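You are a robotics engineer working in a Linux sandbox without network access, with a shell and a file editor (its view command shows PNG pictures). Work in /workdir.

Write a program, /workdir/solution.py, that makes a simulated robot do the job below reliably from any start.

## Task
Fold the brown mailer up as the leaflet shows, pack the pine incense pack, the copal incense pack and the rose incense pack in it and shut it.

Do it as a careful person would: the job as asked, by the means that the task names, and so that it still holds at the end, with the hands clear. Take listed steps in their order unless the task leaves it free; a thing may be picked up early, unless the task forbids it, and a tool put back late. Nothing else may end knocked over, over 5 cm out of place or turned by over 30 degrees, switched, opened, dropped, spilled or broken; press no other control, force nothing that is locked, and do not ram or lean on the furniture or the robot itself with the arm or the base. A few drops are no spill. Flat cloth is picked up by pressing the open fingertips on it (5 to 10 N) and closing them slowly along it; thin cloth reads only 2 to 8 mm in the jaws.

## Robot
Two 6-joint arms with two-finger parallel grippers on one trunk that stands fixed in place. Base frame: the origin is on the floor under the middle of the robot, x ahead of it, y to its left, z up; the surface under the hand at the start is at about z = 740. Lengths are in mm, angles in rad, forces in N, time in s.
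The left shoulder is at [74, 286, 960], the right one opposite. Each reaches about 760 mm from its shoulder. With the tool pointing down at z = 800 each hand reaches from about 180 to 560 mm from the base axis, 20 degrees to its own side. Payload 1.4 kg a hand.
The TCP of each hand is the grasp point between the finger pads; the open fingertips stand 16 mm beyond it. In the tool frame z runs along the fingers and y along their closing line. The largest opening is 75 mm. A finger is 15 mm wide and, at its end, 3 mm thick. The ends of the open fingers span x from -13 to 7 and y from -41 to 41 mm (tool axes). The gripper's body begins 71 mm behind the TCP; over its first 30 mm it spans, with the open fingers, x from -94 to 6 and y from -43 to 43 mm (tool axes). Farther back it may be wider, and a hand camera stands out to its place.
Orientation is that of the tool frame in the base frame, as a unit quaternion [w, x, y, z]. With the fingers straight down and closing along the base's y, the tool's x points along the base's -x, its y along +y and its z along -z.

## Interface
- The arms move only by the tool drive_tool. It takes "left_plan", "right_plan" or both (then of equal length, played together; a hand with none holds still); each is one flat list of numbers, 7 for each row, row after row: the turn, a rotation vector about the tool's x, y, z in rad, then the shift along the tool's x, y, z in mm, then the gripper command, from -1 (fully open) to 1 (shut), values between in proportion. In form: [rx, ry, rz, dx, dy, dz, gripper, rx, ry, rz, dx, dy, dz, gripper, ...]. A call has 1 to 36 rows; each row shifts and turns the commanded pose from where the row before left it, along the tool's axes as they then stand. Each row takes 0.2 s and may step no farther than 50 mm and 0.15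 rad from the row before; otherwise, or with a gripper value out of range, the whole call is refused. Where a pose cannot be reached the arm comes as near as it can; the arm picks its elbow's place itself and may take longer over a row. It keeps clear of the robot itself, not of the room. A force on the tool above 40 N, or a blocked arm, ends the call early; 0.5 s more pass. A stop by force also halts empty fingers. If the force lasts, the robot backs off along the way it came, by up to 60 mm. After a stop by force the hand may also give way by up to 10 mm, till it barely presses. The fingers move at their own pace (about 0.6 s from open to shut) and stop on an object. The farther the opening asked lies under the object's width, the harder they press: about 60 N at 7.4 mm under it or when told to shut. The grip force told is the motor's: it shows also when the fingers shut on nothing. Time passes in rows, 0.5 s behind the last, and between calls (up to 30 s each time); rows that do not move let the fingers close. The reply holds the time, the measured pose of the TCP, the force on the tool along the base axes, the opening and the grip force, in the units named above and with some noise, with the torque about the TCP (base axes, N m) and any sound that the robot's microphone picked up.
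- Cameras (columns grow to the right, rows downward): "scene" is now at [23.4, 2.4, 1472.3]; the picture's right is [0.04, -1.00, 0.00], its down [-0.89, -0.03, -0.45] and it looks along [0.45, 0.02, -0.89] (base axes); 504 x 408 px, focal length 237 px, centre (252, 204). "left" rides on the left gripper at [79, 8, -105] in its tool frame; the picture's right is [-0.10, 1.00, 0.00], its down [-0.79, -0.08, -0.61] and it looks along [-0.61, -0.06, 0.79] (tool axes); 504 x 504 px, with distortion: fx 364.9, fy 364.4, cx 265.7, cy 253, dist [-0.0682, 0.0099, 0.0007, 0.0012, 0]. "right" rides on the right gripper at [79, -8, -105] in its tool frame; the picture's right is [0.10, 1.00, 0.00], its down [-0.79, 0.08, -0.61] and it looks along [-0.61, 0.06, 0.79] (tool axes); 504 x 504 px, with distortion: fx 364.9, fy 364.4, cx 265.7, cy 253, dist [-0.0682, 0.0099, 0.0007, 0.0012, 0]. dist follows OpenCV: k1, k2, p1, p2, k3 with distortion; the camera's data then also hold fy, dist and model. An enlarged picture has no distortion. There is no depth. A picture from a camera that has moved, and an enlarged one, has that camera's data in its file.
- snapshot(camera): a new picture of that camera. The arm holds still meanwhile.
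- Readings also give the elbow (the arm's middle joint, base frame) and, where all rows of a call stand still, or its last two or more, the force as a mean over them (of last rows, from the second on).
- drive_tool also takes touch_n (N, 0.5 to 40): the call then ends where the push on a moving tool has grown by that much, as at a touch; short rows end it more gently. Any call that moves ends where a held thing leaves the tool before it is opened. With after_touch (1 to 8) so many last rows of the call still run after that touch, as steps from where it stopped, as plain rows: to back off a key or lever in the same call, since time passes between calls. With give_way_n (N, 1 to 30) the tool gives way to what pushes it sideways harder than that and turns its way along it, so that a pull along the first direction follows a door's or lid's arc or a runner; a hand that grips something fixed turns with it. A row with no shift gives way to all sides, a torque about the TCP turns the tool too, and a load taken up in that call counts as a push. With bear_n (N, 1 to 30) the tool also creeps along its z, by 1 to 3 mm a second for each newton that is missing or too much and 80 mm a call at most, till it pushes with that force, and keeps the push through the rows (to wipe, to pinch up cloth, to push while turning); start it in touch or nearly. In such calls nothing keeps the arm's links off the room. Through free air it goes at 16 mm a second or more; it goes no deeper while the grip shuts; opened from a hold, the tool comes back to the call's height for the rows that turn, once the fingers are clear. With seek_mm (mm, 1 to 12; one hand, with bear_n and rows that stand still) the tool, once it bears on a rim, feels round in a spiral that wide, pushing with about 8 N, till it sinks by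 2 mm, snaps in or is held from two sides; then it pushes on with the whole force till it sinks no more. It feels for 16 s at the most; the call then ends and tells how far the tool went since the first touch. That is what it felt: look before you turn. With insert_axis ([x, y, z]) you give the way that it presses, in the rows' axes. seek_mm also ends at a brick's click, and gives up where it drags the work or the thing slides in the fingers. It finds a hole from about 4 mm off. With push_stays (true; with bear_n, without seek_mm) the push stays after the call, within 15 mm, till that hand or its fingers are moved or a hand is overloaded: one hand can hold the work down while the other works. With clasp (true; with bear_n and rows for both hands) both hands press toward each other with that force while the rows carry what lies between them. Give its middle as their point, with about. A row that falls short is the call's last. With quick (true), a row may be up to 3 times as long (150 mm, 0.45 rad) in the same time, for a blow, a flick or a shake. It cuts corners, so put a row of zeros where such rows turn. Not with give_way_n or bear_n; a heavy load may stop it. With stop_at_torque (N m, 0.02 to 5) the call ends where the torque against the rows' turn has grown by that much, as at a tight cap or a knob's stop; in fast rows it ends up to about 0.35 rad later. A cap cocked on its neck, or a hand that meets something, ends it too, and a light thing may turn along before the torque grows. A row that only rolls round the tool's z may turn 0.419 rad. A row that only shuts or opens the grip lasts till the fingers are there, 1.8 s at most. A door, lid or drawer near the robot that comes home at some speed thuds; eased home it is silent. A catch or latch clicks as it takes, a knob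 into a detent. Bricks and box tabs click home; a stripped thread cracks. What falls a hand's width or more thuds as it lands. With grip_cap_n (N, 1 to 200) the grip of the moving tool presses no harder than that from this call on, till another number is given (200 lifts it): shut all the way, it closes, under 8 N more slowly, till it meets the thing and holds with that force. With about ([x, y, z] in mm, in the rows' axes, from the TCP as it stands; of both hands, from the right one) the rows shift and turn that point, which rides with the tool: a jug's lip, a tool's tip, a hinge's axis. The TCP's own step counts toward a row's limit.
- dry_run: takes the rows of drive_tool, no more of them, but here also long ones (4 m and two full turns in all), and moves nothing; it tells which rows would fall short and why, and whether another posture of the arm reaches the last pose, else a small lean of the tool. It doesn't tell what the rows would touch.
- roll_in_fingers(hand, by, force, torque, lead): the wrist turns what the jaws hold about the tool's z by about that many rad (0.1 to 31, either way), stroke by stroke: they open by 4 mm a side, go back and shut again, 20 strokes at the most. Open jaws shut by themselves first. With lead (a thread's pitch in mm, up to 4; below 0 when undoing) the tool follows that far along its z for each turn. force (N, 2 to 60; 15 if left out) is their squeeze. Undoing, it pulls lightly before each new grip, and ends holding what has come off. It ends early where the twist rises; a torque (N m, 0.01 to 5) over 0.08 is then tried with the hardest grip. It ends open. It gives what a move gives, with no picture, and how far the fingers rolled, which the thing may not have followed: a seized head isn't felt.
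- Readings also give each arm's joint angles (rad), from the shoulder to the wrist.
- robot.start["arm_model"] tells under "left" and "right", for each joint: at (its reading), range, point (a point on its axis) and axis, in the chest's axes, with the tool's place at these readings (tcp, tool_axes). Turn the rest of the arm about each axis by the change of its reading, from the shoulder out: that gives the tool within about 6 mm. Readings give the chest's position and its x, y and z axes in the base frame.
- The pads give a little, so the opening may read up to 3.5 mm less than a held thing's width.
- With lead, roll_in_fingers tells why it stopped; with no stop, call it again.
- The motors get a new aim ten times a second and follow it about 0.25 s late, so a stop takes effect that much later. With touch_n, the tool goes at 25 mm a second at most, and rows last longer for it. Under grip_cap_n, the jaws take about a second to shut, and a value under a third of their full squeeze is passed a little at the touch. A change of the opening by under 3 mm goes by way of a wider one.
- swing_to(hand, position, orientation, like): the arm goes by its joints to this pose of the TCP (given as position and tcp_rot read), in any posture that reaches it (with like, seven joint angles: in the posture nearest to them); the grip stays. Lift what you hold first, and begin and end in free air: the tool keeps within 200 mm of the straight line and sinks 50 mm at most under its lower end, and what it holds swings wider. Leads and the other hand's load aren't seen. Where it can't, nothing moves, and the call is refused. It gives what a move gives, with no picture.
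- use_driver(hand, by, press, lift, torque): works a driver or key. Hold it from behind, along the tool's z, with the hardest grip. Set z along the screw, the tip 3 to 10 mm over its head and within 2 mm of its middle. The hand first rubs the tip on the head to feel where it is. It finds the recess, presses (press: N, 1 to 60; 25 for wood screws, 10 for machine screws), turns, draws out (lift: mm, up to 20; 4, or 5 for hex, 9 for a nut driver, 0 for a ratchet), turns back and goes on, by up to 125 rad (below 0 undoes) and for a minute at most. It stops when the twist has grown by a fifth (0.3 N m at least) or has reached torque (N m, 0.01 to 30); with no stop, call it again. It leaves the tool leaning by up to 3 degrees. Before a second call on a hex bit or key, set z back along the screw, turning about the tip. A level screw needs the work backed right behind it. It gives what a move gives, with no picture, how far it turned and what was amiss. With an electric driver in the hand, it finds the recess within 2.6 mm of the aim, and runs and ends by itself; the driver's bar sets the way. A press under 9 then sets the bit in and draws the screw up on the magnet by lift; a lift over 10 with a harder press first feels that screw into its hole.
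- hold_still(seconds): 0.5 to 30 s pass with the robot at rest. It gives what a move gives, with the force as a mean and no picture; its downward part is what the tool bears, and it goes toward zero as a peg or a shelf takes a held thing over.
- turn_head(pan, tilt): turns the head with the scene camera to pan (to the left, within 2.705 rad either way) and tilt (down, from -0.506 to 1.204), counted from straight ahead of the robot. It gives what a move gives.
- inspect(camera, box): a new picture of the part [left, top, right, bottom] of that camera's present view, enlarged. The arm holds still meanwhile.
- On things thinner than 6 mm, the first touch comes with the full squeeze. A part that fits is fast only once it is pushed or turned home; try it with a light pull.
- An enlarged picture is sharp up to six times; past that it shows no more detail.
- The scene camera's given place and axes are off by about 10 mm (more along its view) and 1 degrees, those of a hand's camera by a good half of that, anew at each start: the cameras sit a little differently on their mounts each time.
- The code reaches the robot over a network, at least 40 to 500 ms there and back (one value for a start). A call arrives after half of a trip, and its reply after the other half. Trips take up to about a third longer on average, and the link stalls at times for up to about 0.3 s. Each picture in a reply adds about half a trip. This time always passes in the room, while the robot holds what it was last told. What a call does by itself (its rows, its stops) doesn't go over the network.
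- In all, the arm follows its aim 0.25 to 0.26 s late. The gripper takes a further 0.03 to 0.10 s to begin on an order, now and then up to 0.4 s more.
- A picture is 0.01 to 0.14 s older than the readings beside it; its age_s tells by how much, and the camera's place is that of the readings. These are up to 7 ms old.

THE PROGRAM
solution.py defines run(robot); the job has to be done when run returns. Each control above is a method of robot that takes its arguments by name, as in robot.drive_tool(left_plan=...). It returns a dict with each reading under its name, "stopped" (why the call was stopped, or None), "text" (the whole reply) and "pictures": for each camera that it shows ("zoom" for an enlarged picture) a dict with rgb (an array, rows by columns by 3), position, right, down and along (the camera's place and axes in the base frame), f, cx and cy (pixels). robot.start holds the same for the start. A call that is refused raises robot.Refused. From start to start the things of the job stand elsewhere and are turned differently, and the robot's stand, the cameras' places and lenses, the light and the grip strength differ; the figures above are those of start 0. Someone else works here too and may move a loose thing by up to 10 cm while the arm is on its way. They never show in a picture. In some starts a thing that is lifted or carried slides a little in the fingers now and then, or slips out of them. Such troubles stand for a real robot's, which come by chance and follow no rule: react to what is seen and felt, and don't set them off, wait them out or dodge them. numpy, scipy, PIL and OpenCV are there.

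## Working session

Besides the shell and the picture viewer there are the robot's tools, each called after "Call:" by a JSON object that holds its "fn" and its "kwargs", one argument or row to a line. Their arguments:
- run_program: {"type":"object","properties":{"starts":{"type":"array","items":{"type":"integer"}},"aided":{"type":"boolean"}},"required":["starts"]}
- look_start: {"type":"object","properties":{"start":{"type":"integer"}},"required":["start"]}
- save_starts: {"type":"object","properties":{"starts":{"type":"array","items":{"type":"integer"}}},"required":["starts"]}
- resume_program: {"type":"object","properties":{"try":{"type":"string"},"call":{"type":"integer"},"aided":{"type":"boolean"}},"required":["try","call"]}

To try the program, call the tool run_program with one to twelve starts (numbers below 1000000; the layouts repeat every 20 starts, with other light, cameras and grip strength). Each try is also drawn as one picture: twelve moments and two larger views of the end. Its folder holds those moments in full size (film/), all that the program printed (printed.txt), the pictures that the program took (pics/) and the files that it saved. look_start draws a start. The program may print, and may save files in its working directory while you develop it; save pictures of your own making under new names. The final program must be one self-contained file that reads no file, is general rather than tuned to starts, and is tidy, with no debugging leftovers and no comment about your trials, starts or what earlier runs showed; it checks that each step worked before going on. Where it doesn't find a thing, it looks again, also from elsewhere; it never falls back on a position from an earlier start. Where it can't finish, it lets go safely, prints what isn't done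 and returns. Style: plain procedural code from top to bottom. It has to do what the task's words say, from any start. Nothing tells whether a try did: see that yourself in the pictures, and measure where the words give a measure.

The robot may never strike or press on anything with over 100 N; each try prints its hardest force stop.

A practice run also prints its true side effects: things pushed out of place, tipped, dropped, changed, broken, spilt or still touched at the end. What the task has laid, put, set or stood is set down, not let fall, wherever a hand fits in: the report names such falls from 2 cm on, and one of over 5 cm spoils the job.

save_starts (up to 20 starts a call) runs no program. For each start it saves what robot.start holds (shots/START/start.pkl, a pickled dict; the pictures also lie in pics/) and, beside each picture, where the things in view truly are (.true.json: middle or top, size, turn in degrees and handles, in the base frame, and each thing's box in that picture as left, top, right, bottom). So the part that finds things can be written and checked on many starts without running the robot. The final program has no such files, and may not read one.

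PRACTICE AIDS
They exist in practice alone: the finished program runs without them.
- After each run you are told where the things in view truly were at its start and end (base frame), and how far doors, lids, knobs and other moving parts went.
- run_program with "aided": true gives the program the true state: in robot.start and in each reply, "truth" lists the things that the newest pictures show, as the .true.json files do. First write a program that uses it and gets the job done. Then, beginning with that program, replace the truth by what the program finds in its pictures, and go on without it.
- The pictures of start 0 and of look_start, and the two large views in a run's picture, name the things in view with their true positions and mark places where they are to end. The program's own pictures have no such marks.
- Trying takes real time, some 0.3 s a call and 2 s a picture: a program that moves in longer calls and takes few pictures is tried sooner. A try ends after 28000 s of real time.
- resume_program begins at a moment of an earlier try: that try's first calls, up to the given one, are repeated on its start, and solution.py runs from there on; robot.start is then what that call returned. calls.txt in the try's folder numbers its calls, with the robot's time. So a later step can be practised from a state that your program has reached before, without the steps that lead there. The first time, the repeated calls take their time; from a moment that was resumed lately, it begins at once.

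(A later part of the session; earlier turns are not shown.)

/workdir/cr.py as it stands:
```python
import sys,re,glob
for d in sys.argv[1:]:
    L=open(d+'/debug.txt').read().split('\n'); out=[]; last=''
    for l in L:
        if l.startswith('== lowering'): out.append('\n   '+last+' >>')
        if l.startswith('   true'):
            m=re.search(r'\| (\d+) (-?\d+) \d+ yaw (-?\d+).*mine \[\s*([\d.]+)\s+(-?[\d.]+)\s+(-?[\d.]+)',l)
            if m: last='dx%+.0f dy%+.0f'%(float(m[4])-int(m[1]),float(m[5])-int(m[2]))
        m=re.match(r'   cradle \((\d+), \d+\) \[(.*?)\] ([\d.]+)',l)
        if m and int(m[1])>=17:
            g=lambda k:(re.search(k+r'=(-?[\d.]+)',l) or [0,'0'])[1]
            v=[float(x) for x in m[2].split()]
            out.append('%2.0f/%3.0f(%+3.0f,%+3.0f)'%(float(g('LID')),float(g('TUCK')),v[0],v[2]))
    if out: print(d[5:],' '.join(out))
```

```bash
cd /workdir && cat src/f_fold.py && cat src/j_job.py && cat src/dev.py && cat e.py mk.sh
```

```text
# ---------------------------------------------------------------- folding: shared means
# Places and directions are written for the left side and mirrored for the right.

CREASE_STIFFNESS = 0.064
PINCH_PRESS = 24.0
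HOLD_PRESS = 24.0
ASLANT = 329.0, 49.0
STRAIGHT = 376.0
TURNED = vec(385, 5, 110)
PACKING = vec(384, 0, -4)


def mirrored(side, point):
    return vec(*point) * (1, SIDE[side], 1)


def mirrored_axes(side, R):
    return frame(mirrored(side, R[:, 2]), mirrored(side, R[:, 0]))


def leaning(side, lean, towards, camera):
    """Tool axes of a hand that leans from upright towards a compass direction (0: the lid, 90: its own side),
    with the camera towards another."""
    return frame(-mirrored(side, (sin(lean) * cos(towards), sin(lean) * sin(towards), cos(lean))),
                 mirrored(side, (cos(camera), sin(camera), 0)))


def box_goal(rig, tip, R, gap=0.0, force=NO_FORCE):
    spin = rz(rig["box"][2])
    return in_room(rig["box"], tip), spin @ R, gap, spin @ force


def tip_in_box(rig, hand):
    return in_box(rig["box"], tip_pose(rig, hand)[0])


def set_after(angle):
    """The angle to which a crease springs back from a fold."""
    return float(np.clip(min(0.66 * angle - 12, 0.5 * angle - 2), 0, 71))


def crease_moment(name, rest, angle):
    """What it takes (N mm) to hold a crease that rests at one angle at another."""
    _, crease, outward, outline = PANELS[name]
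    ends = [p @ vec(outward[1], outward[0]) for p in np.array(outline) if abs((p - crease) @ outward) < 0.1]
    return CREASE_STIFFNESS * np.ptp(ends) * max(angle - max(rest, set_after(angle)), 0)


def above(goal, height):
    """The same pose without force, drawn back along the fingers until it is this high over the table."""
    tip, R, gap, _ = goal
    return tip - R[:, 2] * (TABLE + height - tip[2]) / -R[2, 2], R, gap, NO_FORCE


def lifted(goal, height):
    return vec(*goal[0][:2], TABLE + height), goal[1], goal[2], NO_FORCE


def behind_lid(rig, hand):
    """While the blank lies aslant, its raised lid stands between the left hand's side and the floor."""
    return hand == "left" and 20 < rig["box"][2] < 80 and rig["folds"]["back"] > 25


def hold_down(rig, hand, point, R, press=HOLD_PRESS, hover=14, level=CARD):
    """Pin the mailer to the table with shut fingertips."""
    goal = box_goal(rig, (*point, level + 3), R)
    travel(rig, **{hand: lifted(goal, 190 if behind_lid(rig, hand) else max(min(110, rig["goal"][hand][0][2] - TABLE), level + 45))})
    drive(rig, **{hand: [lifted(goal, level - CARD + hover)]})
    settle(rig, hand)
    rig["hold"] = hand, goal, press
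    drive(rig, 70, **{hand: [goal, holding(rig, NO_FORCE)]})


def holding(rig, push):
    """The holding hand's goal while the other hand pushes the mailer with this force."""
    _, (tip, R, gap, _), press = rig["hold"]
    return tip, R, gap, vec(-0.7 * push[0], -0.7 * push[1], -press)


def drive_held(rig, speed, hand, path, **options):
    return drive(rig, speed, **options, **{hand: path, rig["hold"][0]: [holding(rig, goal[3]) for goal in path]})


def let_go(rig, height=110):
    hand, goal, _ = rig.pop("hold")
    free = goal[0], goal[1], 0.0, NO_FORCE
    drive(rig, 150, **{hand: [goal, free, moved(rig, hand, free, (0, 0, 14)), lifted(free, 190 if behind_lid(rig, hand) else height)]})


def stand_aside(rig, *hands):
    """The hands go out of the head camera's way, turning only once they are past the lid."""
    near = {hand: 170 - SIDE[hand] * in_box(rig["box"], rig["goal"][hand][0])[1] for hand in hands or SIDE}
    if max(near.values()) > 40 and rig["folds"]["back"] > 70 and abs(rig["box"][2]) < 30:
        drive(rig, 220, **{hand: [moved(rig, hand, rig["goal"][hand], (0, max(way, 0), 0))] for hand, way in near.items()})
    travel(rig, **{hand: (vec(330, rig["box"][1] / 2 + 340 * SIDE[hand], 900 + 40 * behind_lid(rig, hand)), rx(-20 * SIDE[hand]) @ DOWN, rig["goal"][hand][2], NO_FORCE)
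                   for hand in near})


def slide(rig, target):
    """Two fingertips on the table, set in notches of the blank's outline, take it along to a place (x, y, turn).

    The hands lean away from their shoulders as far as they reach, because then the tips neither dig in nor jump."""
    start = rig["box"]
    forwards = in_box(start, in_room(target, (0, -158, 0)))[0] > 0
    notches = {"left": vec(123, 134, 0), "right": vec(-55 if forwards else 55, -162, 0)}
    if in_room(start, notches["right"])[0] < 215:
        notches["right"], target = vec(123, -134, 0), (start + target) / 2

    def place(share):
        return start + (target - start) * (share ** (1.5 if target[0] > start[0] else 0.7), share, share)

    def tip_goal(hand, tilt, share, height=0, press=0, pull=0):
        tip = in_room(place(share), notches[hand] + (0, 0, height))
        ahead = in_room(place(share), notches[hand]) - in_room(place(max(share - 0.1, 0)), notches[hand])
        R = turn(np.cross((0, 0, 1), tip - shoulder(hand)), tilt) @ rz(place(share)[2] / 2) @ leaning(hand, 9, 90, 90)
        return tip, R, 0.0, pull * ahead / max(np.linalg.norm(ahead), 0.7) - (0, 0, press)

    tilts = {hand: [next((tilt for tilt in range(24, -40, -3) if reachable(hand, tip_goal(hand, tilt, share), 0.28)), 24)
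                    for share in (0, 0.5, 1)] for hand in SIDE}

    def both(*stages):
        return {hand: [tip_goal(hand, np.interp(stage[0], (0, 0.5, 1), tilt), *stage) for stage in stages] for hand, tilt in tilts.items()}

    travel(rig, **{hand: path[0] for hand, path in both((0, 80)).items()})
    drive(rig, 160, **both((0, 12)))
    settle(rig, *SIDE)
    drive(rig, 24, **both((0, 0, 2.5)))
    DEBUG("   table", [tip_in_box(rig, hand) for hand in SIDE], notches["right"])
    drive(rig, 60, **both(*[(share, 0, 2.8, 2.4) for share in np.linspace(0.05, 1, 8)]))
    for _ in range(3):
        lags = {hand: (rig["goal"][hand][0] - tip_pose(rig, hand)[0]) * (1, 1, 0) for hand in SIDE}
        DEBUG("   slide", start, target, tilts, [tip_pose(rig, hand)[0] - rig["goal"][hand][0] for hand in SIDE], live(rig))
        if max(np.linalg.norm(lag) for lag in lags.values()) < 6:
            break
        drive(rig, 60, **{hand: [(*rig["goal"][hand][:3], rig["goal"][hand][3] + np.clip(0.11 * lag, -2, 2))] for hand, lag in lags.items()})
    rig["box"] = np.array(target, float)
    stood = {hand: (*tip_pose(rig, hand), 0.0, NO_FORCE) for hand in SIDE}
    drive(rig, 110, **{hand: [goal, moved(rig, hand, goal, (0, 6, 12)), moved(rig, hand, goal, (0, 14, 80))] for hand, goal in stood.items()})


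def pinch_up(rig, side, name, edge, outward, camera, lean, roll, squeeze):
    """Raise a flat flap: one fingertip pins its crease, the other pinches its edge, and the hand rolls; tells if the pinch held."""
    out, span, wide, lead = vec(*outward, 0), 69.0, 73.0, 0.5
    upright = frame(-vec(*vec(*camera) * sin(lean), cos(lean)), (*camera, 0))
    away = rz(rig["box"][2]) @ mirrored(side, out)

    def rolled(angle, gap, press, rise=0, inwards=0):
        spin = turn(np.cross(out, (0, 0, 1)), angle + lead)
        inner = vec(*edge, CARD + rise) - out * (wide - 3.5 if angle < 0 else span - 1)
        return box_goal(rig, mirrored(side, inner + spin @ out * (gap or span - 3) / 2),
                        mirrored_axes(side, spin @ upright), gap, mirrored(side, -inwards * out - (0, 0, press)))

    over = rolled(-2.5, wide, 0)
    travel(rig, **{side: above(over, 60)})
    drive(rig, **{side: [above(over, 9)]})
    settle(rig, side)
    wanted = 0.0
    for retry in range(5):
        over = rolled(-2.5, wide, 0)
        drive(rig, 70, **{side: [over, above(over, 11)] * (retry > 0) + [over, rolled(-2.5, wide, PINCH_PRESS)]})
        # The inner fingertip has to bear its share, or it slides when the jaws shut; the wrist's torque tells.
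        for _ in range(4):
            drive(rig, 70, pause=1, **{side: [rolled(-2.5, wide, PINCH_PRESS, 0, 4)]})
            tip, R = tip_pose(rig, side)
            slope = np.degrees(R[2, 1] * np.sign(R[:, 1] @ away))
            outer_load = np.cross(away, (0, 0, 1)) @ rig["read"][side + "_ft_torque"]
            DEBUG("   load %.2f lead %.1f slope %.1f miss %.1f" % (outer_load, lead, slope, (tip - over[0]) @ away))
            if -0.55 < outer_load < 0.4:
                break
            lead += np.clip(1.5 * (outer_load + 0.1) + max(-2 - slope, 0), -2, 3)
        # The jaws slope by the card's thickness if the outer fingertip stands on the table.
        miss, on_card = (tip - over[0]) @ away, slope > -1
        if abs(miss - wanted) < 3 and not on_card:
            break
        if on_card:
            wanted = max(wanted, miss + 3.5)
        rig["trim"][side] = rig["trim"][side] - 0.8 * (miss - wanted) * away
    while roll > 34 and not reachable(side, rolled(roll, 0.0, 0), clear=0):
        roll -= 2
    angles = np.linspace(6, roll, 7)
    grip(rig, side, 0.0, squeeze)
    for speed, part in ((12, (-0.1, 2)), (55, angles[:3]), (55, angles[3:]), (0, ())):
        gap = rig["read"][side + "_opening"]
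        DEBUG("   pinch gap", gap, live(rig))
        if gap < span - 11:
            tip, R = tip_pose(rig, side)
            drive(rig, 140, cap=200, **{side: [above((tip, R, min(gap + 8, wide), NO_FORCE), tip[2] - TABLE + 12), above(over, 100)]})
            return False
        if speed:
            drive(rig, speed, **{side: [rolled(a, 0.0, PINCH_PRESS - 4 * (a > 3), 0, 3 * (a < 3)) for a in part]})
    rest = rig["folds"][name] = set_after(roll)
    drive(rig, 140, **{side: [rolled((roll + rest) / 2, 0.0, PINCH_PRESS - 2), rolled(rest, 0.0, 10)]})
    grip(rig, side, 75.0)
    last = rolled(rest, 75.0, 0, 2)
    drive(rig, 140, cap=200, **{side: [last, above(last, 100)]})
    return True


def push_goal(rig, folds, name, spot, R, moment, lever, riding=(0, 0), clear=0.0):
    """Where shut fingertips push a panel at a flat spot, and with what force.

    While the panel lies flatter than riding[1] degrees its edge, at spot, rides on the fingers riding[0] behind their tips."""
    outward, normal = panel_directions(folds, name)
    back, face = panel_directions(dict(folds, **{name: max(folds[name], riding[1])}), name)
    stand_off = CARD / 2 + clear + 6.3 * abs(face @ R[:, 0]) + 2.7 * abs(face @ R[:, 1])
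    tip = on_panel(folds, name, (*spot, CARD / 2)) - riding[0] * back - stand_off * face
    return box_goal(rig, tip, R, 0.0, 0.7 * moment / lever * normal)


def push_fold(rig, hand, name, goal_at, target, corrections=3):
    """Push a panel round to the target angle and ease it back; goal_at gives the hand's goal for an angle and a moment."""
    rest = rig["folds"][name]
    path = [goal_at(a, crease_moment(name, rest, a)) for a in np.linspace(rest, target, int((target - rest) / 12) + 2)]
    drive_held(rig, 90, hand, path)
    goal, normal = path[-1], unit(path[-1][0] - goal_at(target - 2, crease_moment(name, rest, target))[0])
    for _ in range(corrections):
        short = (goal[0] - tip_pose(rig, hand)[0]) @ normal
        DEBUG("   push", name, "short %.1f" % short, "miss", in_box(rig["box"], goal[0]) - tip_in_box(rig, hand), rig["read"][hand + "_force"], goal[3])
        if short < 3:
            break
        goal = (*goal[:3], goal[3] + normal * min(0.3 * short, 3))
        drive_held(rig, 90, hand, [goal])
    PEEK(rig, hand)
    rest = max(rest, set_after(target))
    angles = np.linspace(target, rest - 7, int((target - rest) / 15) + 2)[1:]
    drive_held(rig, 160, hand, [goal_at(a, 0.6 * crease_moment(name, rest, a)) for a in angles])
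    rig["folds"][name] = rest


def moved(rig, side, goal, step):
    """A goal without force, shifted by a step in the mailer's axes."""
    return goal[0] + rz(rig["box"][2]) @ mirrored(side, step), goal[1], goal[2], NO_FORCE


# ---------------------------------------------------------------- folding the tray

def lift_strip(rig, side):
    return pinch_up(rig, side, side + " inner", (-26, 260), (0, 1), (-1, 0), 14, 48, 10)


def lift_front(rig):
    hand = "left" if rig["box"][1] > -32 else "right"
    return pinch_up(rig, hand, "front", (-118.5, -60 * SIDE[hand]), (-1, 0), (0, 1), 12, 40, 14)


def lid_corner_goal(rig, side, angle, moment):
    """Shut fingertips under the lid as it carries the back wall along: at its far corner, where there is most room,
    then nearer to the wall, so that the lid itself bends less."""
    u, v = np.interp(angle, (50, 92), (211, 145)), np.interp(angle, (30, 85), (84, -50))
    folds = dict(rig["folds"], back=angle, lid=moment * (u - 118.7) / (u - 47.5) / 18)
    return push_goal(rig, folds, "lid", (u, v * SIDE[side]), leaning(side, np.interp(angle, (6, 28), (58, 75)), 50, 130),
                     moment, u - 50, clear=np.interp(angle, (25, 80), (7, 2)))


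def reach_under_lid(rig, side, angle):
    start = lid_corner_goal(rig, side, angle, 0)
    outside = moved(rig, side, start, (30, 42, 4))
    travel(rig, **{side: lifted(outside, max(110, outside[0][2] - TABLE))})
    drive(rig, 160, **{side: [moved(rig, side, outside, (0, 0, 10))]})
    settle(rig, side)
    drive(rig, 80, **{side: [outside, start]})


def push_lid_up(rig, side, target):
    for _ in range(2):
        push_fold(rig, side, "back", lambda angle, moment: lid_corner_goal(rig, side, angle, moment), target, 0)
    drive(rig, 200, **{side: [moved(rig, side, rig["goal"][side], (40, 75, 0))]})


def lift_back(rig):
    """Pressing the raised front wall flat tips the blank, so that the other hand gets under the lid and pushes it up."""
    angle = max(rig["folds"]["back"], 7.0)
    if angle < 12:
        hold_down(rig, "right", (-90, -30), leaning("right", 24, 110, 120), 8, 28)
        reach_under_lid(rig, "left", angle); PEEK(rig, 0)
        let_go(rig, 40)
    hold_down(rig, "right", (-9, -88), leaning("right", 43, 140, 130), 19, 24)
    if angle >= 12:
        reach_under_lid(rig, "left", angle)
    rig["folds"]["back"] = angle
    push_lid_up(rig, "left", 114)
    let_go(rig)


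def push_front(rig, side, target):
    """One push on the front wall from outside, as deep under its edge as the fingers get."""
    depth = min(71 * sin(rig["folds"]["front"]) - 3, 26)

    def goal_at(angle, moment):
        return push_goal(rig, dict(rig["folds"], front=angle), "front", (-118.5, -74), ry(-13) @ rz(-90) @ DOWN, moment / 2,
                         71 - depth * (angle > 64), (depth, 64))

    outside = moved(rig, side, goal_at(rig["folds"]["front"], 0), (-8 - 0.45 * depth, 0, 0))
    travel(rig, **{side: lifted(outside, 100)})
    drive(rig, 140, **{side: [moved(rig, side, outside, (0, 0, 14))]})
    settle(rig, side)
    drive(rig, 80, **{side: [outside]})
    push_fold(rig, side, "front", goal_at, target)
    outside = moved(rig, side, rig["goal"][side], (-10, 0, 0))
    drive(rig, 200, **{side: [outside, lifted(outside, 100)]})


def push_ear(rig, side, wall, target):
    """Turn an ear in, from under its edge."""
    name, end = "%s %s ear" % (side, wall), {"front": -1, "back": 1}[wall]
    R = leaning(side, 46, 109, 160) if wall == "back" else leaning(side, 38, 82, 186)
< truncated lines 309-551 >
..._back(rig)


def raise_front(rig):
    if rig["folds"]["front"] > 7 or lift_front(rig):
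        stand_aside(rig)
        hold_down(rig, "left", (4, 6), leaning("left", 19, 25, 88), 23)
        if rig["folds"]["front"] < 35:
            push_front(rig, "right", 90)
        push_front(rig, "right", 113)
        let_go(rig)


def straighten(rig, place):
    take_front(rig, "right", -35)
    carry(rig, rig["box"] * (1, 1, 0), place)
    leave_front(rig)


def fold_side(rig, side):
    """The other hand holds the floor down while this one turns the ears in and rolls the side wall over them."""
    ears = [side + " back ear", side + " front ear"]
    hold_down(rig, *{"left": ("right", (15, -20), leaning("right", 29, 98, 108)), "right": ("left", (0, 25), leaning("left", 28, 95, 95))}[side])
    for _ in range(3):
        for ear in ears:
            if rig["folds"][ear] < 42:
                push_ear(rig, side, ear.split()[1], 105)
        stand_aside(rig, side)
        locate(rig, *ears, "front"); CHECK(rig)
        if min(rig["folds"][ear] for ear in ears) >= 42:
            locked = roll_side(rig, side)
            let_go(rig)
            return locked
    let_go(rig)


def fold_walls(rig):
    y = make_room(rig)
    folds, aslant, straight = rig["folds"], vec(ASLANT[0], y, ASLANT[1]), vec(STRAIGHT, y, 0)
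    repeat(rig, "sliding the blank into reach", lambda: near(rig, aslant, (12, 20, 5)), (), slide, aslant)
    repeat(rig, "raising the back wall", lambda: folds["back"] > 48, ("front", "back"), raise_back, aslant)
    repeat(rig, "raising the front wall", lambda: folds["front"] > 48, ("front", "back"), raise_front)
    repeat(rig, "turning the blank straight", lambda: near(rig, straight, (9, 20, 5)), ("front", "back"), straighten, straight)
    for side in ("right", "left"):
        repeat(rig, "raising the %s side" % side, lambda: folds[side + " inner"] > 10, (), lift_strip, side)
    for side in SIDE:
        STAGE(rig, "folding the %s side" % side)
        if not attempt(rig, fold_side, side):
            raise Failed("the %s side wall didn't lock" % side)
        review(rig, "front", "back")


def square_walls(rig):
    if rig["box"][2] < 40 or rig["folds"]["back"] < 62:
        square_front(rig)
        carry(rig, vec(350, 0, 50))
        prop_lid(rig)
        leave_front(rig)
    take_front(rig, "right")
    carry(rig, TURNED)
    square_back(rig)
    leave_front(rig)


def turn_back(rig):
    """The left hand takes the tray by its front wall, from over the lid if need be, and turns the wall towards the robot."""
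    if rig["box"][2] > 30:
        travel(rig, left=over_lid(rig, 150, 28.0))
        drive(rig, 220, left=[over_lid(rig, -25, 28.0)])
    take_front(rig, "left")
    carry(rig, PACKING)
    leave_front(rig)


def keep_in_reach(rig, within=(20, 25, 9)):
    repeat(rig, "turning the tray back", lambda: near(rig, PACKING, within), (), turn_back)


def square_tray(rig):
    repeat(rig, "squaring the walls", lambda: rig["folds"]["back"] > 82, (), square_walls)
    keep_in_reach(rig, (14, 20, 7))


def pack_all(rig):
    packed = 0
    for _ in range(9):
        STAGE(rig, "pack %d" % packed)
        view, packs = find_packs(rig, 3 - packed)
        locate(rig); CHECK(rig)
        if not near(rig, PACKING, (30, 40, 12)):
            keep_in_reach(rig)
            continue
        if len(packs) < 3 - packed:
            packed = max(packed, packs_in_tray(rig))
        if len(packs) < 3 - packed:
            raise Failed("a pack isn't seen")
        if packed < 3:
            place = next_pack(view, packs)
            hand = hand_for(rig, place)
            lean = lean_for(hand, place)
            if lean is None:
                raise Failed("a pack lies out of reach")
            if attempt(rig, pick_pack, hand, place, lean) and attempt(rig, put_pack, hand, place, lean, packed):
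                packed += 1
        if packed == 3:
            return
    raise Failed("a pack could not be put in")


def bend_flaps(rig):
    folds = rig["folds"]
    review(rig)
    keep_in_reach(rig)
    STAGE(rig, "tops")
    for side in ("right", "left"):
        attempt(rig, press_side, side)
    review(rig)
    for side in ("right", "left"):
        repeat(rig, "folding the %s wing" % side, lambda: folds[side + " wing"] > 83, (side + " wing",),
               with_front_held, OTHER[side], fold_wing, side)
    repeat(rig, "folding the tuck flap", lambda: folds["tuck"] > 35, ("tuck",), with_front_held, "right", fold_tuck)


def lid_is_down(rig):
    """Look whether the lid lies on the tray or still stands up."""
    box, folds = rig["box"], rig["folds"]
    try:
        folds.update(back=90.0, lid=88.0, tuck=90.0)
        review(rig, "lid", "tuck")
        if 55 < folds["lid"] < 100 and near(rig, box, (30, 30, 10)):
            folds.update(lid=88.0, tuck=90.0)
            return True
    except Failed:
        pass
    rig["box"] = box
    folds.update(back=90.0, lid=10.0, tuck=60.0)
    locate(rig, "lid", "tuck")
    return folds["lid"] > 55


def shut_lid(rig):
    for _ in range(3):
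        STAGE(rig, "lowering the lid")
        attempt(rig, lower_lid)
        if lid_is_down(rig):
            break
        if rig["folds"]["lid"] > 24 or not near(rig, PACKING, (70, 70, 20)):
            raise Failed("the tuck flap didn't go in behind the front wall")
        locate(rig, "left wing", "right wing")
    else:
        raise Failed("the lid didn't come down")
    for presses, upright in enumerate((90, 82, 80, 77)):
        seen = lid_in(rig["view"], rig["box"])
        STAGE(rig, "front %s" % seen)
        if seen is None or seen["lid"] < 74:
            raise Failed("the tuck flap didn't go in behind the front wall")
        if seen["lid"] > 87 and seen["front"] > upright:
            return
        if presses < 3:
            attempt(rig, press_front)
            for side in SIDE:
                attempt(rig, press_side, side)
            review(rig)
    raise Failed("the lid doesn't stay shut")


JOB = (("measuring the blank", survey), ("folding the walls", fold_walls), ("squaring the tray", square_tray),
       ("packing the incense", pack_all), ("folding the wings and the tuck flap", bend_flaps), ("shutting the lid", shut_lid))


def run(robot):
    rig = new_rig(robot)
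    for k, (_, stage) in enumerate(JOB):
        try:
            stage(rig)
        except (Failed, robot.Refused) as trouble:
            DEBUG("FAILED", trouble, WHERE(trouble))
            print("Stopped:", trouble)
            print("Not done:", ", ".join(what for what, _ in JOB[k:]))
            back_off(rig)
            return
    print("The mailer is folded, packed and shut.")

import pickle, os
from PIL import Image
np.set_printoptions(precision=1, suppress=True, linewidth=200)
import builtins
def DEBUG(*a, **k):
    with open("debug.txt", "a") as f: builtins.print(*a, **k, file=f)
START = {}
def key_of(robot): return "%.1f_%.1f_%.1f" % tuple(robot.start["pictures"]["scene"]["position"])
def cached(robot):
    rig = new_rig(robot); import glob
    old, _ = pickle.load(open("/workdir/state/cal_" + key_of(robot) + ".pkl", "rb"))
    for k in ("cal", "scene", "box"): rig[k] = old[k]
    centre_on_arms(rig); RIG[0] = rig
    return rig
def resumed(robot, start, box, **folds):
    rig = new_rig(type("S", (), {"start": pickle.load(open("/workdir/shots/%d/start.pkl" % start, "rb"))}))
    key = key_of(rig["robot"]); rig["robot"] = robot; rig["read"] = robot.hold_still(seconds=0.5)
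    old, _ = pickle.load(open("/workdir/state/cal_" + key + ".pkl", "rb"))
    for k in ("cal", "scene", "box"): rig[k] = old[k]
    centre_on_arms(rig); RIG[0] = rig; rig["box"] = vec(*box); rig["folds"].update({k.replace("_", " "): v for k, v in folds.items()})
    for h in SIDE: restart_from_here(rig, h, rig["read"][h + "_opening"])
    return rig
LONG = {"front wall": "front", "back wall": "back", "lid": "lid", "tuck flap": "tuck"}
for _s in ("left", "right"):
    for _n, _k in (("front ear", "front ear"), ("back ear", "back ear"), ("outer wall", "outer"), ("wall top", "top"), ("inner wall", "inner"), ("lid wing", "wing")):
        LONG[_s + " " + _n] = _s + " " + _k
def take(rig, T):
    for n, t in T.items():
        if "now" in t and n[13:] in LONG: rig["folds"][LONG[n[13:]]] = t["now"]
def live(rig):
    T = {t["name"]: t for t in rig["read"].get("truth", [])}; m = T.get("brown mailer")
    return " ".join("%s=%.1f" % (SHORT[n[13:]], t["now"]) for n, t in sorted(T.items()) if "now" in t and n[13:] in SHORT and abs(t["now"]) > 0.6) + (" | %.0f %.0f %.0f yaw %.0f tilt %.0f" % (*m["centre"], m["yaw"], m["tilt"]) if m else "")
def PEEK(rig, hand): DEBUG("      live", live(rig))
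def learn(rig): take(rig, {t["name"]: t for t in rig["read"].get("truth", [])})
def focus(rig, at, half=120): truth(rig, "focus", at=at, half=half)
def sync(rig, tag=""):
    take(rig, truth(rig, "%s %.0fs" % (tag, rig["read"]["time"]), half=200))
    import json, glob; TRUE.append((tag, rig["box"].copy(), dict(rig["folds"]), rig["scene"].copy())); pickle.dump(TRUE, open("true.pkl", "wb"))
TRUE = []
def save(rig, name, **extra):
    pickle.dump(({k: v for k, v in rig.items() if k != "robot"}, extra), open(name + ".pkl", "wb"))
def load(robot, path):
    rig, extra = pickle.load(open("/workdir/runs/" + path + ".pkl", "rb"))
    rig["robot"] = robot; RIG[0] = rig; rig.setdefault("clicks", 0); rig.setdefault("packs", [])
    if "goal" not in rig: rig["goal"] = {h: park_pose(h) for h in SIDE}
    if "box" in extra: rig["box"] = extra["box"]
    return rig, extra
SHORT = {"front wall": "F", "back wall": "B", "lid": "LID", "tuck flap": "TUCK"}
for _s in ("left", "right"):
    for _n, _k in (("front ear", "fe"), ("back ear", "be"), ("outer wall", "o"), ("wall top", "t"), ("inner wall", "i"), ("lid wing", "w")):
        SHORT[_s + " " + _n] = _s[0].upper() + _k
def truth(rig, tag="", cams=("scene",), at=None, half=260):
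    T = {}
    for c in cams:
        if c == "scene":
            whole = shifted(rig["head"], rig["scene"])
            centre = in_room(rig["box"], (30, 0, 40) if at is None else at)
            x, y = project(whole, centre)
            w = half * whole["f"][0] / ((centre - whole["p"]) @ whole["R"][:, 2])
            r = rig["robot"].inspect(camera="scene", box=[int(x - w), int(y - 0.81 * w), int(x + w), int(y + 0.81 * w)])
        else:
            r = rig["robot"].snapshot(camera=c)
        for t in r.get("truth", []): T[t["name"]] = t
    o = " ".join("%s=%.1f" % (SHORT[n[13:]], t["now"]) for n, t in sorted(T.items()) if "now" in t and n[13:] in SHORT and abs(t["now"]) > 0.6)
    m = T.get("brown mailer")
    print(tag, "|", o, "|", "%.0f %.0f %.0f yaw %.0f tilt %.0f" % (*m["centre"], m["yaw"], m["tilt"]) if m else "")
    return T
def state(rig, h, tag=""):
    p, R = tip_pose(rig, h)
    DEBUG(tag, h, "aim", in_box(rig["box"], rig["goal"][h][0]), "at", in_box(rig["box"], p), "F", rig["read"][h + "_force"], "gap", rig["read"][h + "_opening"], rig["read"]["stopped"] or "", rig["read"].get("sound", ""))
def bp(rig, p, R, gap=0.0, F=(0, 0, 0)):
    return in_room(rig["box"], p), rz(rig["box"][2]) @ R, gap, rz(rig["box"][2]) @ F
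LOG = []
_drive = drive
STRICT = [True]
def drive(rig, *a, **k):
    try: _drive(rig, *a, **k)
    finally:
        known = ("time", "left_", "right_", "chest", "head", "left joints", "right joints", "stops so far")
        for line in rig["read"]["text"].split("\n"):
            if not line.startswith(known): DEBUG("   !! %.0fs" % rig["read"]["time"], line[:170])
def ALARM(rig):
    state(rig, "left"); state(rig, "right"); ALARMS.append(1)
    if len(ALARMS) > 4: raise Failed("too many stops")
ALARMS = []
STAGES = []
def STAGE(rig, what):
    STAGES.append((what, rig["read"]["time"])); DEBUG("== %s %.0fs call %d" % (what, rig["read"]["time"], rig["robot"].calls)); save(rig, "s%03d" % rig["robot"].calls)
def CHECK(rig):
    T = {t["name"]: t for t in rig["robot"].last_truth}; m = T.get("brown mailer")
    DEBUG("   true", live({"read": {"truth": rig["robot"].last_truth}}), "| mine", rig["box"])
    if m and m["tilt"] > 50: raise Failed("toppled")

def swing(rig, h, g): return travel(rig, **{h: g})
def fg(rig, p, R, gap, side, F=(0, 0, 0)):
    return bp(rig, vec(*p) - R @ (0, side * gap / 2, 0), R, gap, F)

def fstate(rig, h, side, tag=""):
    p, R = tip_pose(rig, h); g = rig["goal"][h]
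    print(tag, h[0], "aim", in_box(rig["box"], g[0] + g[1] @ (0, side * g[2] / 2, 0)), "at", in_box(rig["box"], p + R @ (0, side * g[2] / 2, 0)), "F", rig["read"][h + "_force"], "gap", rig["read"][h + "_opening"], rig["read"]["stopped"] or "", end=" ")


class Spy:
    def __init__(s, robot): s.r = robot; s.log = []; s.calls = 0; s.last_truth = []
    def __getattr__(s, n): return getattr(s.r, n)
    def inspect(s, **k):
        s.calls += 1; r = s.r.inspect(**k); s.last_truth = r.get("truth", []); return r
    def snapshot(s, **k):
        s.calls += 1; return s.r.snapshot(**k)
    def drive_tool(s, **k):
        s.calls += 1
        r = s.r.drive_tool(**k); rig = RIG[0]
        s.log.append((k, {n: v for n, v in r.items() if n not in ("pictures", "truth")}, dict(rig["aim"]), dict(rig["goal"]), rig.get("box"), live({"read": r}))); return r
RIG = [None]
_run, _new_rig = run, new_rig
def new_rig(robot):
    RIG[0] = _new_rig(robot); return RIG[0]
def WHERE(e):
    import traceback; return STAGES[-1:], [f.name + ":%d" % f.lineno for f in traceback.extract_tb(e.__traceback__)][1:7]
def run(robot):
    robot = Spy(robot)
    try: main(robot)
    except Exception as e:
        import traceback; m = ("EXC", repr(e), STAGES[-1:], [f.name + ":%d" % f.lineno for f in traceback.extract_tb(e.__traceback__)][2:7]); print(*m); DEBUG(*m)
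    pickle.dump(robot.log, open("log.pkl", "wb"))

def which(robot):
    import glob
    for f in glob.glob("/workdir/shots/*/start.pkl"):
        if np.allclose(pickle.load(open(f, "rb"))["pictures"]["scene"]["position"], robot.start["pictures"]["scene"]["position"]): return int(f.split("/")[-2])

KEPT = []
def KEEP(rig, view, unsure):
    KEPT.append((rig["read"]["time"], {k: view[k] for k in ("p", "R", "f", "c", "dist", "rgb", "hidden")}, rig["box"].copy(), dict(rig["folds"]), unsure, rig["robot"].last_truth)); pickle.dump(KEPT, open("kept.pkl", "wb"))

def resume_rig(robot, *paths):
    def far(path):
        old = pickle.load(open("/workdir/runs/" + path + ".pkl", "rb"))[0]["read"]
        return abs(old["time"] - robot.start["time"]) + sum(np.linalg.norm(np.array(old[h + "_position"]) - robot.start[h + "_position"]) for h in SIDE)
    path = min(paths, key=far); rig = load(robot, path)[0]; DEBUG("resumed", path, far(path)); robot.calls = int(path[-3:]) + 1
    rig["read"] = robot.hold_still(seconds=0.5); rig.setdefault("view", None)
    return rig
def main(robot):
    _run(robot)
#!/bin/bash
cd /workdir; cat src/[a-z]_*.py src/dev.py $1 > solution.py; python3 -m py_compile solution.py
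```

```bash
cd /workdir && sed -n 300,472p src/f_fold.py; sed -n 1,85p src/j_job.py
```

```text
    push_fold(rig, side, "front", goal_at, target)
    outside = moved(rig, side, rig["goal"][side], (-10, 0, 0))
    drive(rig, 200, **{side: [outside, lifted(outside, 100)]})


def push_ear(rig, side, wall, target):
    """Turn an ear in, from under its edge."""
    name, end = "%s %s ear" % (side, wall), {"front": -1, "back": 1}[wall]
    R = leaning(side, 46, 109, 160) if wall == "back" else leaning(side, 38, 82, 186)

    def goal_at(angle, moment):
        return push_goal(rig, dict(rig["folds"], **{name: angle}), name, (end * 89, 153 * SIDE[side]), R, moment,
                         43 - 16 * (angle > 50), (16, 50))

    start = goal_at(rig["folds"][name], 0)
    outside = moved(rig, side, start, (0, 26, 0))
    travel(rig, **{side: lifted(outside, 110)})
    drive(rig, 160, **{side: [outside]})
    settle(rig, side)
    drive(rig, 90, **{side: [start]})
    push_fold(rig, side, name, goal_at, target)
    outside = moved(rig, side, rig["goal"][side], (0, 22, 5))
    drive(rig, 200, **{side: [outside, above(outside, 110)]})


# The roll of a side wall: the folds of outer wall, top and inner wall; how far from its crease one fingertip touches
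# the inner wall; the hand's lean and opening; the force that it exerts (inwards, upwards).
ROLL = np.array([
    (0, 0, 8, 51, 36, 0, 0, 0), (12, 4, 22, 48, 40, 0, 0.3, 0.6), (30, 8, 36, 48, 47, 20, 0.8, 0.7),
    (46, 9, 40, 52, 53, 75, 1.2, 0.3), (62, 10, 45, 55, 55, 75, 1.5, -0.5), (74, 14, 56, 56, 48, 75, 1.2, -1.5),
    (80, 20, 72, 56, 33, 68, 1.3, -2.8), (83, 26, 86, 55, 26, 59, 1.3, -3.2), (85, 32, 100, 53, 15, 46, 1, -3),
    (88, 42, 113, 50, 3, 28, 0, -1), (90, 70, 107, 48, 0, 12, 0, 0)])
# Seating the rolled wall with the palm: the jaws' opening, the push and the hand's tilt.
SEATING = ((8.8, 20, 14), (8.8, 26, 14), (8.8, 31, 14), (13, 31, 14), (8.8, 31, 17), (13, 33, 12), (7.5, 33, 14), (13, 34, 17), (8.8, 34, 11))


def roll_goal(rig, side, outer, top, inner, reach, lean, gap, inwards, upwards):
    folds = dict(rig["folds"], **{side + " outer": outer, side + " top": top, side + " inner": inner})
    R = rx(-lean * SIDE[side]) @ DOWN
    touch = on_panel(folds, side + " inner", (-31, (191.1 + reach) * SIDE[side], -2.5 * (outer + top + inner < 140)))
    return box_goal(rig, touch + R[:, 1] * SIDE[side] * gap / 2, R, gap, mirrored(side, (0, -inwards, upwards))), folds


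def roll_side(rig, side):
    """Raise the outer wall and roll the inner one over the ears until its tab clicks into the floor."""
    path = [roll_goal(rig, side, *row)[0] for row in ROLL]
    outside = moved(rig, side, lifted(path[0], 7), (0, 28, 0))
    travel(rig, **{side: lifted(outside, 70)})
    drive(rig, 140, **{side: [lifted(outside, 14)]})
    settle(rig, side)
    drive(rig, 70, **{side: [outside, path[0]]})
    drive_held(rig, 70, side, path[1:])
    DEBUG("   roll miss", in_box(rig["box"], path[-1][0]) - tip_in_box(rig, side), live(rig))

    def seated(height, gap, press, tilt=14):
        return box_goal(rig, mirrored(side, (-32, 110, height)), ry(tilt) @ DOWN, gap, vec(0, 0, -press))

    clicks = rig["clicks"]
    drive_held(rig, 70, side, [seated(26, 8.8, 0), seated(7, 8.8, 10)])
    for gap, press, tilt in SEATING:
        drive_held(rig, 60, side, [seated(7, gap, press, tilt)], pause=1)
        DEBUG("   press", press, tip_in_box(rig, side), rig["read"][side + "_force"], live(rig))
        if rig["clicks"] > clicks and press > 20 and gap < 9:
            break
    rig["folds"].update({"%s %s" % (side, name): 90.0 for name in ("outer", "top", "inner", "front ear", "back ear")})
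    drive_held(rig, 120, side, [seated(12, 8.8, 0), seated(16, 26, 0), seated(40, 26, 0, 0), seated(110, 26, 0, -10)])
    return rig["clicks"] > clicks


def front_grip(rig, inner=-47.5, gap=0.0, force=NO_FORCE):
    """Upright jaws astride the front wall, the inner fingertip on the floor, the camera towards the wall's nearer end."""
    return box_goal(rig, (inner - gap / 2, rig["along"], CARD + 2), frame((0, 0, -1), (0, rig["along"], 0)), gap, vec(*force))


def keep_front(rig, hand):
    """The hand has the front wall in its jaws: it tells where the mailer is and holds it from now on."""
    drive(rig, 100, pause=1, **{hand: [front_grip(rig, force=(0, 0, -14))]})
    tip, R = tip_pose(rig, hand)
    spin = np.degrees(rotvec(R @ rig["goal"][hand][1].T)[2])
    rig["box"] = vec(*(tip + rz(spin) @ (in_room(rig["box"], (0, 0, 0)) - rig["goal"][hand][0]))[:2], rig["box"][2] + spin)
    DEBUG("   box", rig["box"], rig["read"][hand + "_opening"], live(rig))
    rig["hold"] = hand, front_grip(rig), 20


def square_front(rig):
    """Shut the right jaws on the leaning front wall, so that its ears snap under the side walls' tops."""
    rig["along"] = -20
    over = front_grip(rig, -36, 72.0)
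    travel(rig, right=lifted(over, 100))
    settle(rig, "right")
    drive(rig, 110, right=[over, front_grip(rig, -36, 72.0, (0, 0, -8))])
    drive(rig, 35, cap=200, right=[front_grip(rig, -42, 40.0, (-1, 0, -12)), front_grip(rig, -45, 22.0, (-2, 0, -18))])
    for twist, press in ((5, 25), (8, 29), (11, 32), (13, 32)):
        drive(rig, 45, pause=2, right=[front_grip(rig, force=(-twist, 0, -press))])
        tilt = np.degrees(np.arcsin((tip_pose(rig, "right")[1][:, 2] @ rz(rig["box"][2]))[0]))
        DEBUG("   square", twist, "tilt %.1f" % tilt, tip_in_box(rig, "right"), rig["read"]["right_opening"], live(rig))
        if tilt < 3 and 1 < rig["read"]["right_opening"] < 5:
            break
    else:
        raise Stopped("the front wall didn't snap upright")
    rig["folds"]["front"] = 90.0
    keep_front(rig, "right")


def prop_lid(rig):
    """Push the lid up as far as the back wall goes easily; its ears keep it there, and the tray no longer tips backwards."""
    rest = rig["folds"]["back"]
    reach_under_lid(rig, "left", rest - 5)
    drive_held(rig, 90, "left", [lid_corner_goal(rig, "left", angle, crease_moment("back", rest, angle)) for angle in np.linspace(rest, 78, 5)])
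    PEEK(rig, 0)
    drive(rig, 200, left=[moved(rig, "left", rig["goal"]["left"], (45, 10, 0)), moved(rig, "left", rig["goal"]["left"], (90, 75, 0))])
    PEEK(rig, 0)
    rig["folds"]["back"] = 72.0


def open_on_front(rig):
    return front_grip(rig, -33.5, min(28.0 + 90 * cos(rig["folds"]["front"]), 75.0))


def take_front(rig, hand, along=20):
    rig["along"] = along
    over = open_on_front(rig)
    travel(rig, **{hand: lifted(over, 100)})
    settle(rig, hand)
    drive(rig, 130, **{hand: [lifted(over, 12)]})
    drive(rig, 45, **{hand: [lifted(over, 5), lifted(front_grip(rig, -42, 10.0), 5)]})
    if not 1 < grip(rig, hand, 0.0) < 9:
        raise Stopped("the front wall isn't in the jaws")
    keep_front(rig, hand)


def leave_front(rig):
    """The outer finger gives way, so that the wall's spring doesn't shift the mailer."""
    hand, goal, _ = rig.pop("hold")
    over = open_on_front(rig)
    drive(rig, 80, pause=1, **{hand: [goal, lifted(front_grip(rig, -46, over[2]), 7)]})
    drive(rig, 130, **{hand: [lifted(over, 30), lifted(over, 110)]})


def carry(rig, *places):
    """Carry the mailer by its front wall through some places (x, y, turn)."""
    hand, places = rig["hold"][0], (rig["box"], *places)
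    way = [lifted(front_grip(dict(rig, box=a + (b - a) * share)), CARD + 9) for a, b in zip(places, places[1:]) for share in np.linspace(0, 1, 7)]
    drive(rig, 110, **{hand: way})
    settle(rig, hand)
    rig["box"] = np.array(places[-1], float)
    keep_front(rig, hand)


def over_lid(rig, u, gap):
    """The left hand above the upright lid of the mailer that is turned to the left."""
    return in_room(rig["box"], (u, 10, 252)), ry(-24) @ DOWN, gap, NO_FORCE


def square_back(rig):
    """With the lid to the left, push the back wall upright until its ears snap under the side walls' tops."""
    def pusher(u, force=0):
        return box_goal(rig, (u, -5, 63), leaning("left", 82, 0, 90), 0.0, vec(-force, 0, 0))

    start = 62 + 63 / np.tan(np.radians(rig["folds"]["back"] - 6))
    behind = max(start + 70, 80 + 228 * cos(rig["folds"]["back"] - 6))
    travel(rig, left=lifted(pusher(behind), 130))
    drive(rig, 160, left=[lifted(pusher(behind - 20), 70), pusher(start + 10)])
    settle(rig, "left")
    drive(rig, 70, left=[pusher(start), pusher(68, 4)], right=[front_grip(rig, force=(0, 0, -28))])
    for force in (13, 18, 22, 26, 30):
        drive(rig, 70, pause=1, left=[pusher(54, force)], right=[front_grip(rig, force=(0.2 * force, 0, -28))])
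        width = (tip_in_box(rig, "left") - tip_in_box(rig, "right"))[0]
        DEBUG("   square", force, "width %.1f" % width, tip_in_box(rig, "left"), tip_in_box(rig, "right"), live(rig))
        if width < 96:
            break
    rig["folds"].update(back=90.0 if width < 96 else 76.0, front=83.0)
    drive(rig, 160, left=[pusher(56), pusher(90), lifted(pusher(130), 130)], right=[front_grip(rig, force=(0, 0, -14))])


# ---------------------------------------------------------------- the job

def back_off(rig):
    """After a move that was cut short: open the hands a little, draw them back and up, the holding one last."""
    holder = rig.pop("hold", ("right",))[0]
    for hand in (OTHER[holder], holder):
        tip, R = tip_pose(rig, hand)
        gap = min(rig["read"][hand + "_opening"] + 18, 75.0)
        if tip[2] < TABLE + 150 or abs(in_box(rig["box"], tip)[1]) < 200:
            back = tip - 60 * R[:, 2], R, gap, NO_FORCE
            try:
                drive(rig, 100, 1, 200, **{hand: [(tip, R, gap, NO_FORCE), back, lifted(back, max(back[0][2] - TABLE, 110))]})
            except Stopped:
                pass
        restart_from_here(rig, hand, gap)


def attempt(rig, step, *args):
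    """Do a step; if a move is cut short, back off. Gives what the step gives, or None."""
    try:
        return step(rig, *args)
    except Stopped as stop:
        DEBUG("STOPPED", step.__name__, stop); ALARM(rig)
        back_off(rig)


def review(rig, *unsure):
    stand_aside(rig)
    locate(rig, *unsure)
    CHECK(rig)


def repeat(rig, what, done, unsure, step, *args):
    """Do a step and look at the mailer, until the step's purpose is seen to be met."""
    for _ in range(7):
        if done():
            return
        STAGE(rig, what)
        attempt(rig, step, *args)
        review(rig, *unsure)
    if not done():
        raise Failed(what + " didn't succeed")


def near(rig, place, within):
    return (abs(rig["box"] - place) < within).all()


def make_room(rig):
    """Lay the packs out of the blank's way; gives the y at which it is to be folded."""
    y, slack = None, 0
    for _ in range(9):
        view, packs = find_packs(rig, 3)
        if len(packs) < 3:
            raise Failed("not all three packs are seen")
        locate(rig)
        if y is not None and not any((oblong(place, *PACK[:2]) & working_room(rig["box"], y, slack + 4)[1]).any() for place in packs):
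            return y
        plan = plan_room(rig, view, packs, slack)
        if plan is None:
            y, slack = None, slack + 12
            continue
        y, moves = plan
        DEBUG("   plan", y, slack, [spot for _, _, spot in moves])
        if not all(attempt(rig, move_pack, *move) for move in moves):
            y = None
        elif not moves:
            return y
    raise Failed("the packs could not be laid aside")


def raise_back(rig, place):
    if rig["folds"]["back"] < 12 and not near(rig, place, (22, 35, 9)):
        slide(rig, place)
    elif rig["folds"]["back"] >= 12 or rig["folds"]["front"] > 12 or lift_front(rig):
        stand_aside(rig, "left")
        lift_back(rig)


def raise_front(rig):
    if rig["folds"]["front"] > 7 or lift_front(rig):
        stand_aside(rig)
        hold_down(rig, "left", (4, 6), leaning("left", 19, 25, 88), 23)
```

```bash
cd /workdir && cat s2c.py; cat s2b.py; python3 cr.py runs/079_start180 runs/079_start184 2>&1 | head -60
```

```text
from sim2 import *
from scipy.optimize import brentq
def pit(l,t,a,g=49): return brentq(lambda p:geo(l,t,a,p)[1]-g,0,42)
for l,t,a in ((20,111,52),(20,113,52),(25,116,52),(31,116,52),(37,116,51),(43,116,50),(49,116,47),(55,115,45),(55,115,43),(61,113,41),(61,113,39)):
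    print(l,t,a,[ '%d:%.1f r%.0f'%(p,*geo(l,t,a,p)[1:]) for p in (10,15,20,25,30,35)])
from sim2 import *
def S(t=114,dp=0,a=0,t0=3): return [(8,66,52,18,0,0,66.,0),(14,82,53,14,0,1,66.,0),(17,98,53,14,0,2.5,66.,0),(20,t-t0,52+a,16+dp*.3,.6,4.5,0,1),(25,t,52+a,21+dp*.6,.8,5,0,1),(31,t,52+a,26+dp,1,5.2,0,1),(37,t,51+a,31+dp,1,5.4,0,1),(43,t,50+a,35+dp,1.2,5.6,0,1),(49,t,47+a,38+dp,1.2,5.8,0,1),(55,t-1,43+a,40+dp,1,5.8,0,1),(61,t-3,39+a,40+dp,.5,5.8,0,1)]
for t,dp,g in ((114,0,1.),(116,0,1.),(116,-5,1.),(118,-5,1.),(116,-5,.7),(116,-9,1.)):
    print(t,dp,g,end=' '); s=run(S(t,dp,t0=t-111),g,False,mu=(.25,.7),n=1600); print('   box',np.percentile(s.b,(1,50,99)).round())
run(S(116,-5,t0=5),1.,True,mu=(.25,.7),n=1600)
079_start180 
   dx-4 dy-0 >> 16/ 94( +2, +5) 22/108( -1, -1) 26/113( -2, -1) 30/116( +0, -0) 36/116( +0, -1) 40/119( +2, +0) 42/120( +2, +2) 52/115( -3, +1) 58/111( -3, +1)
079_start184 
   dx+3 dy+4 >> 15/ 94( +4, +7) 19/108( +1, +4) 27/115( -4, -6) 29/115( -1, -1) 34/115( -0, -1) 40/115( -0, +1) 46/115( +0, +1) 52/114( +2, +1) 59/106( -2, +2)
```

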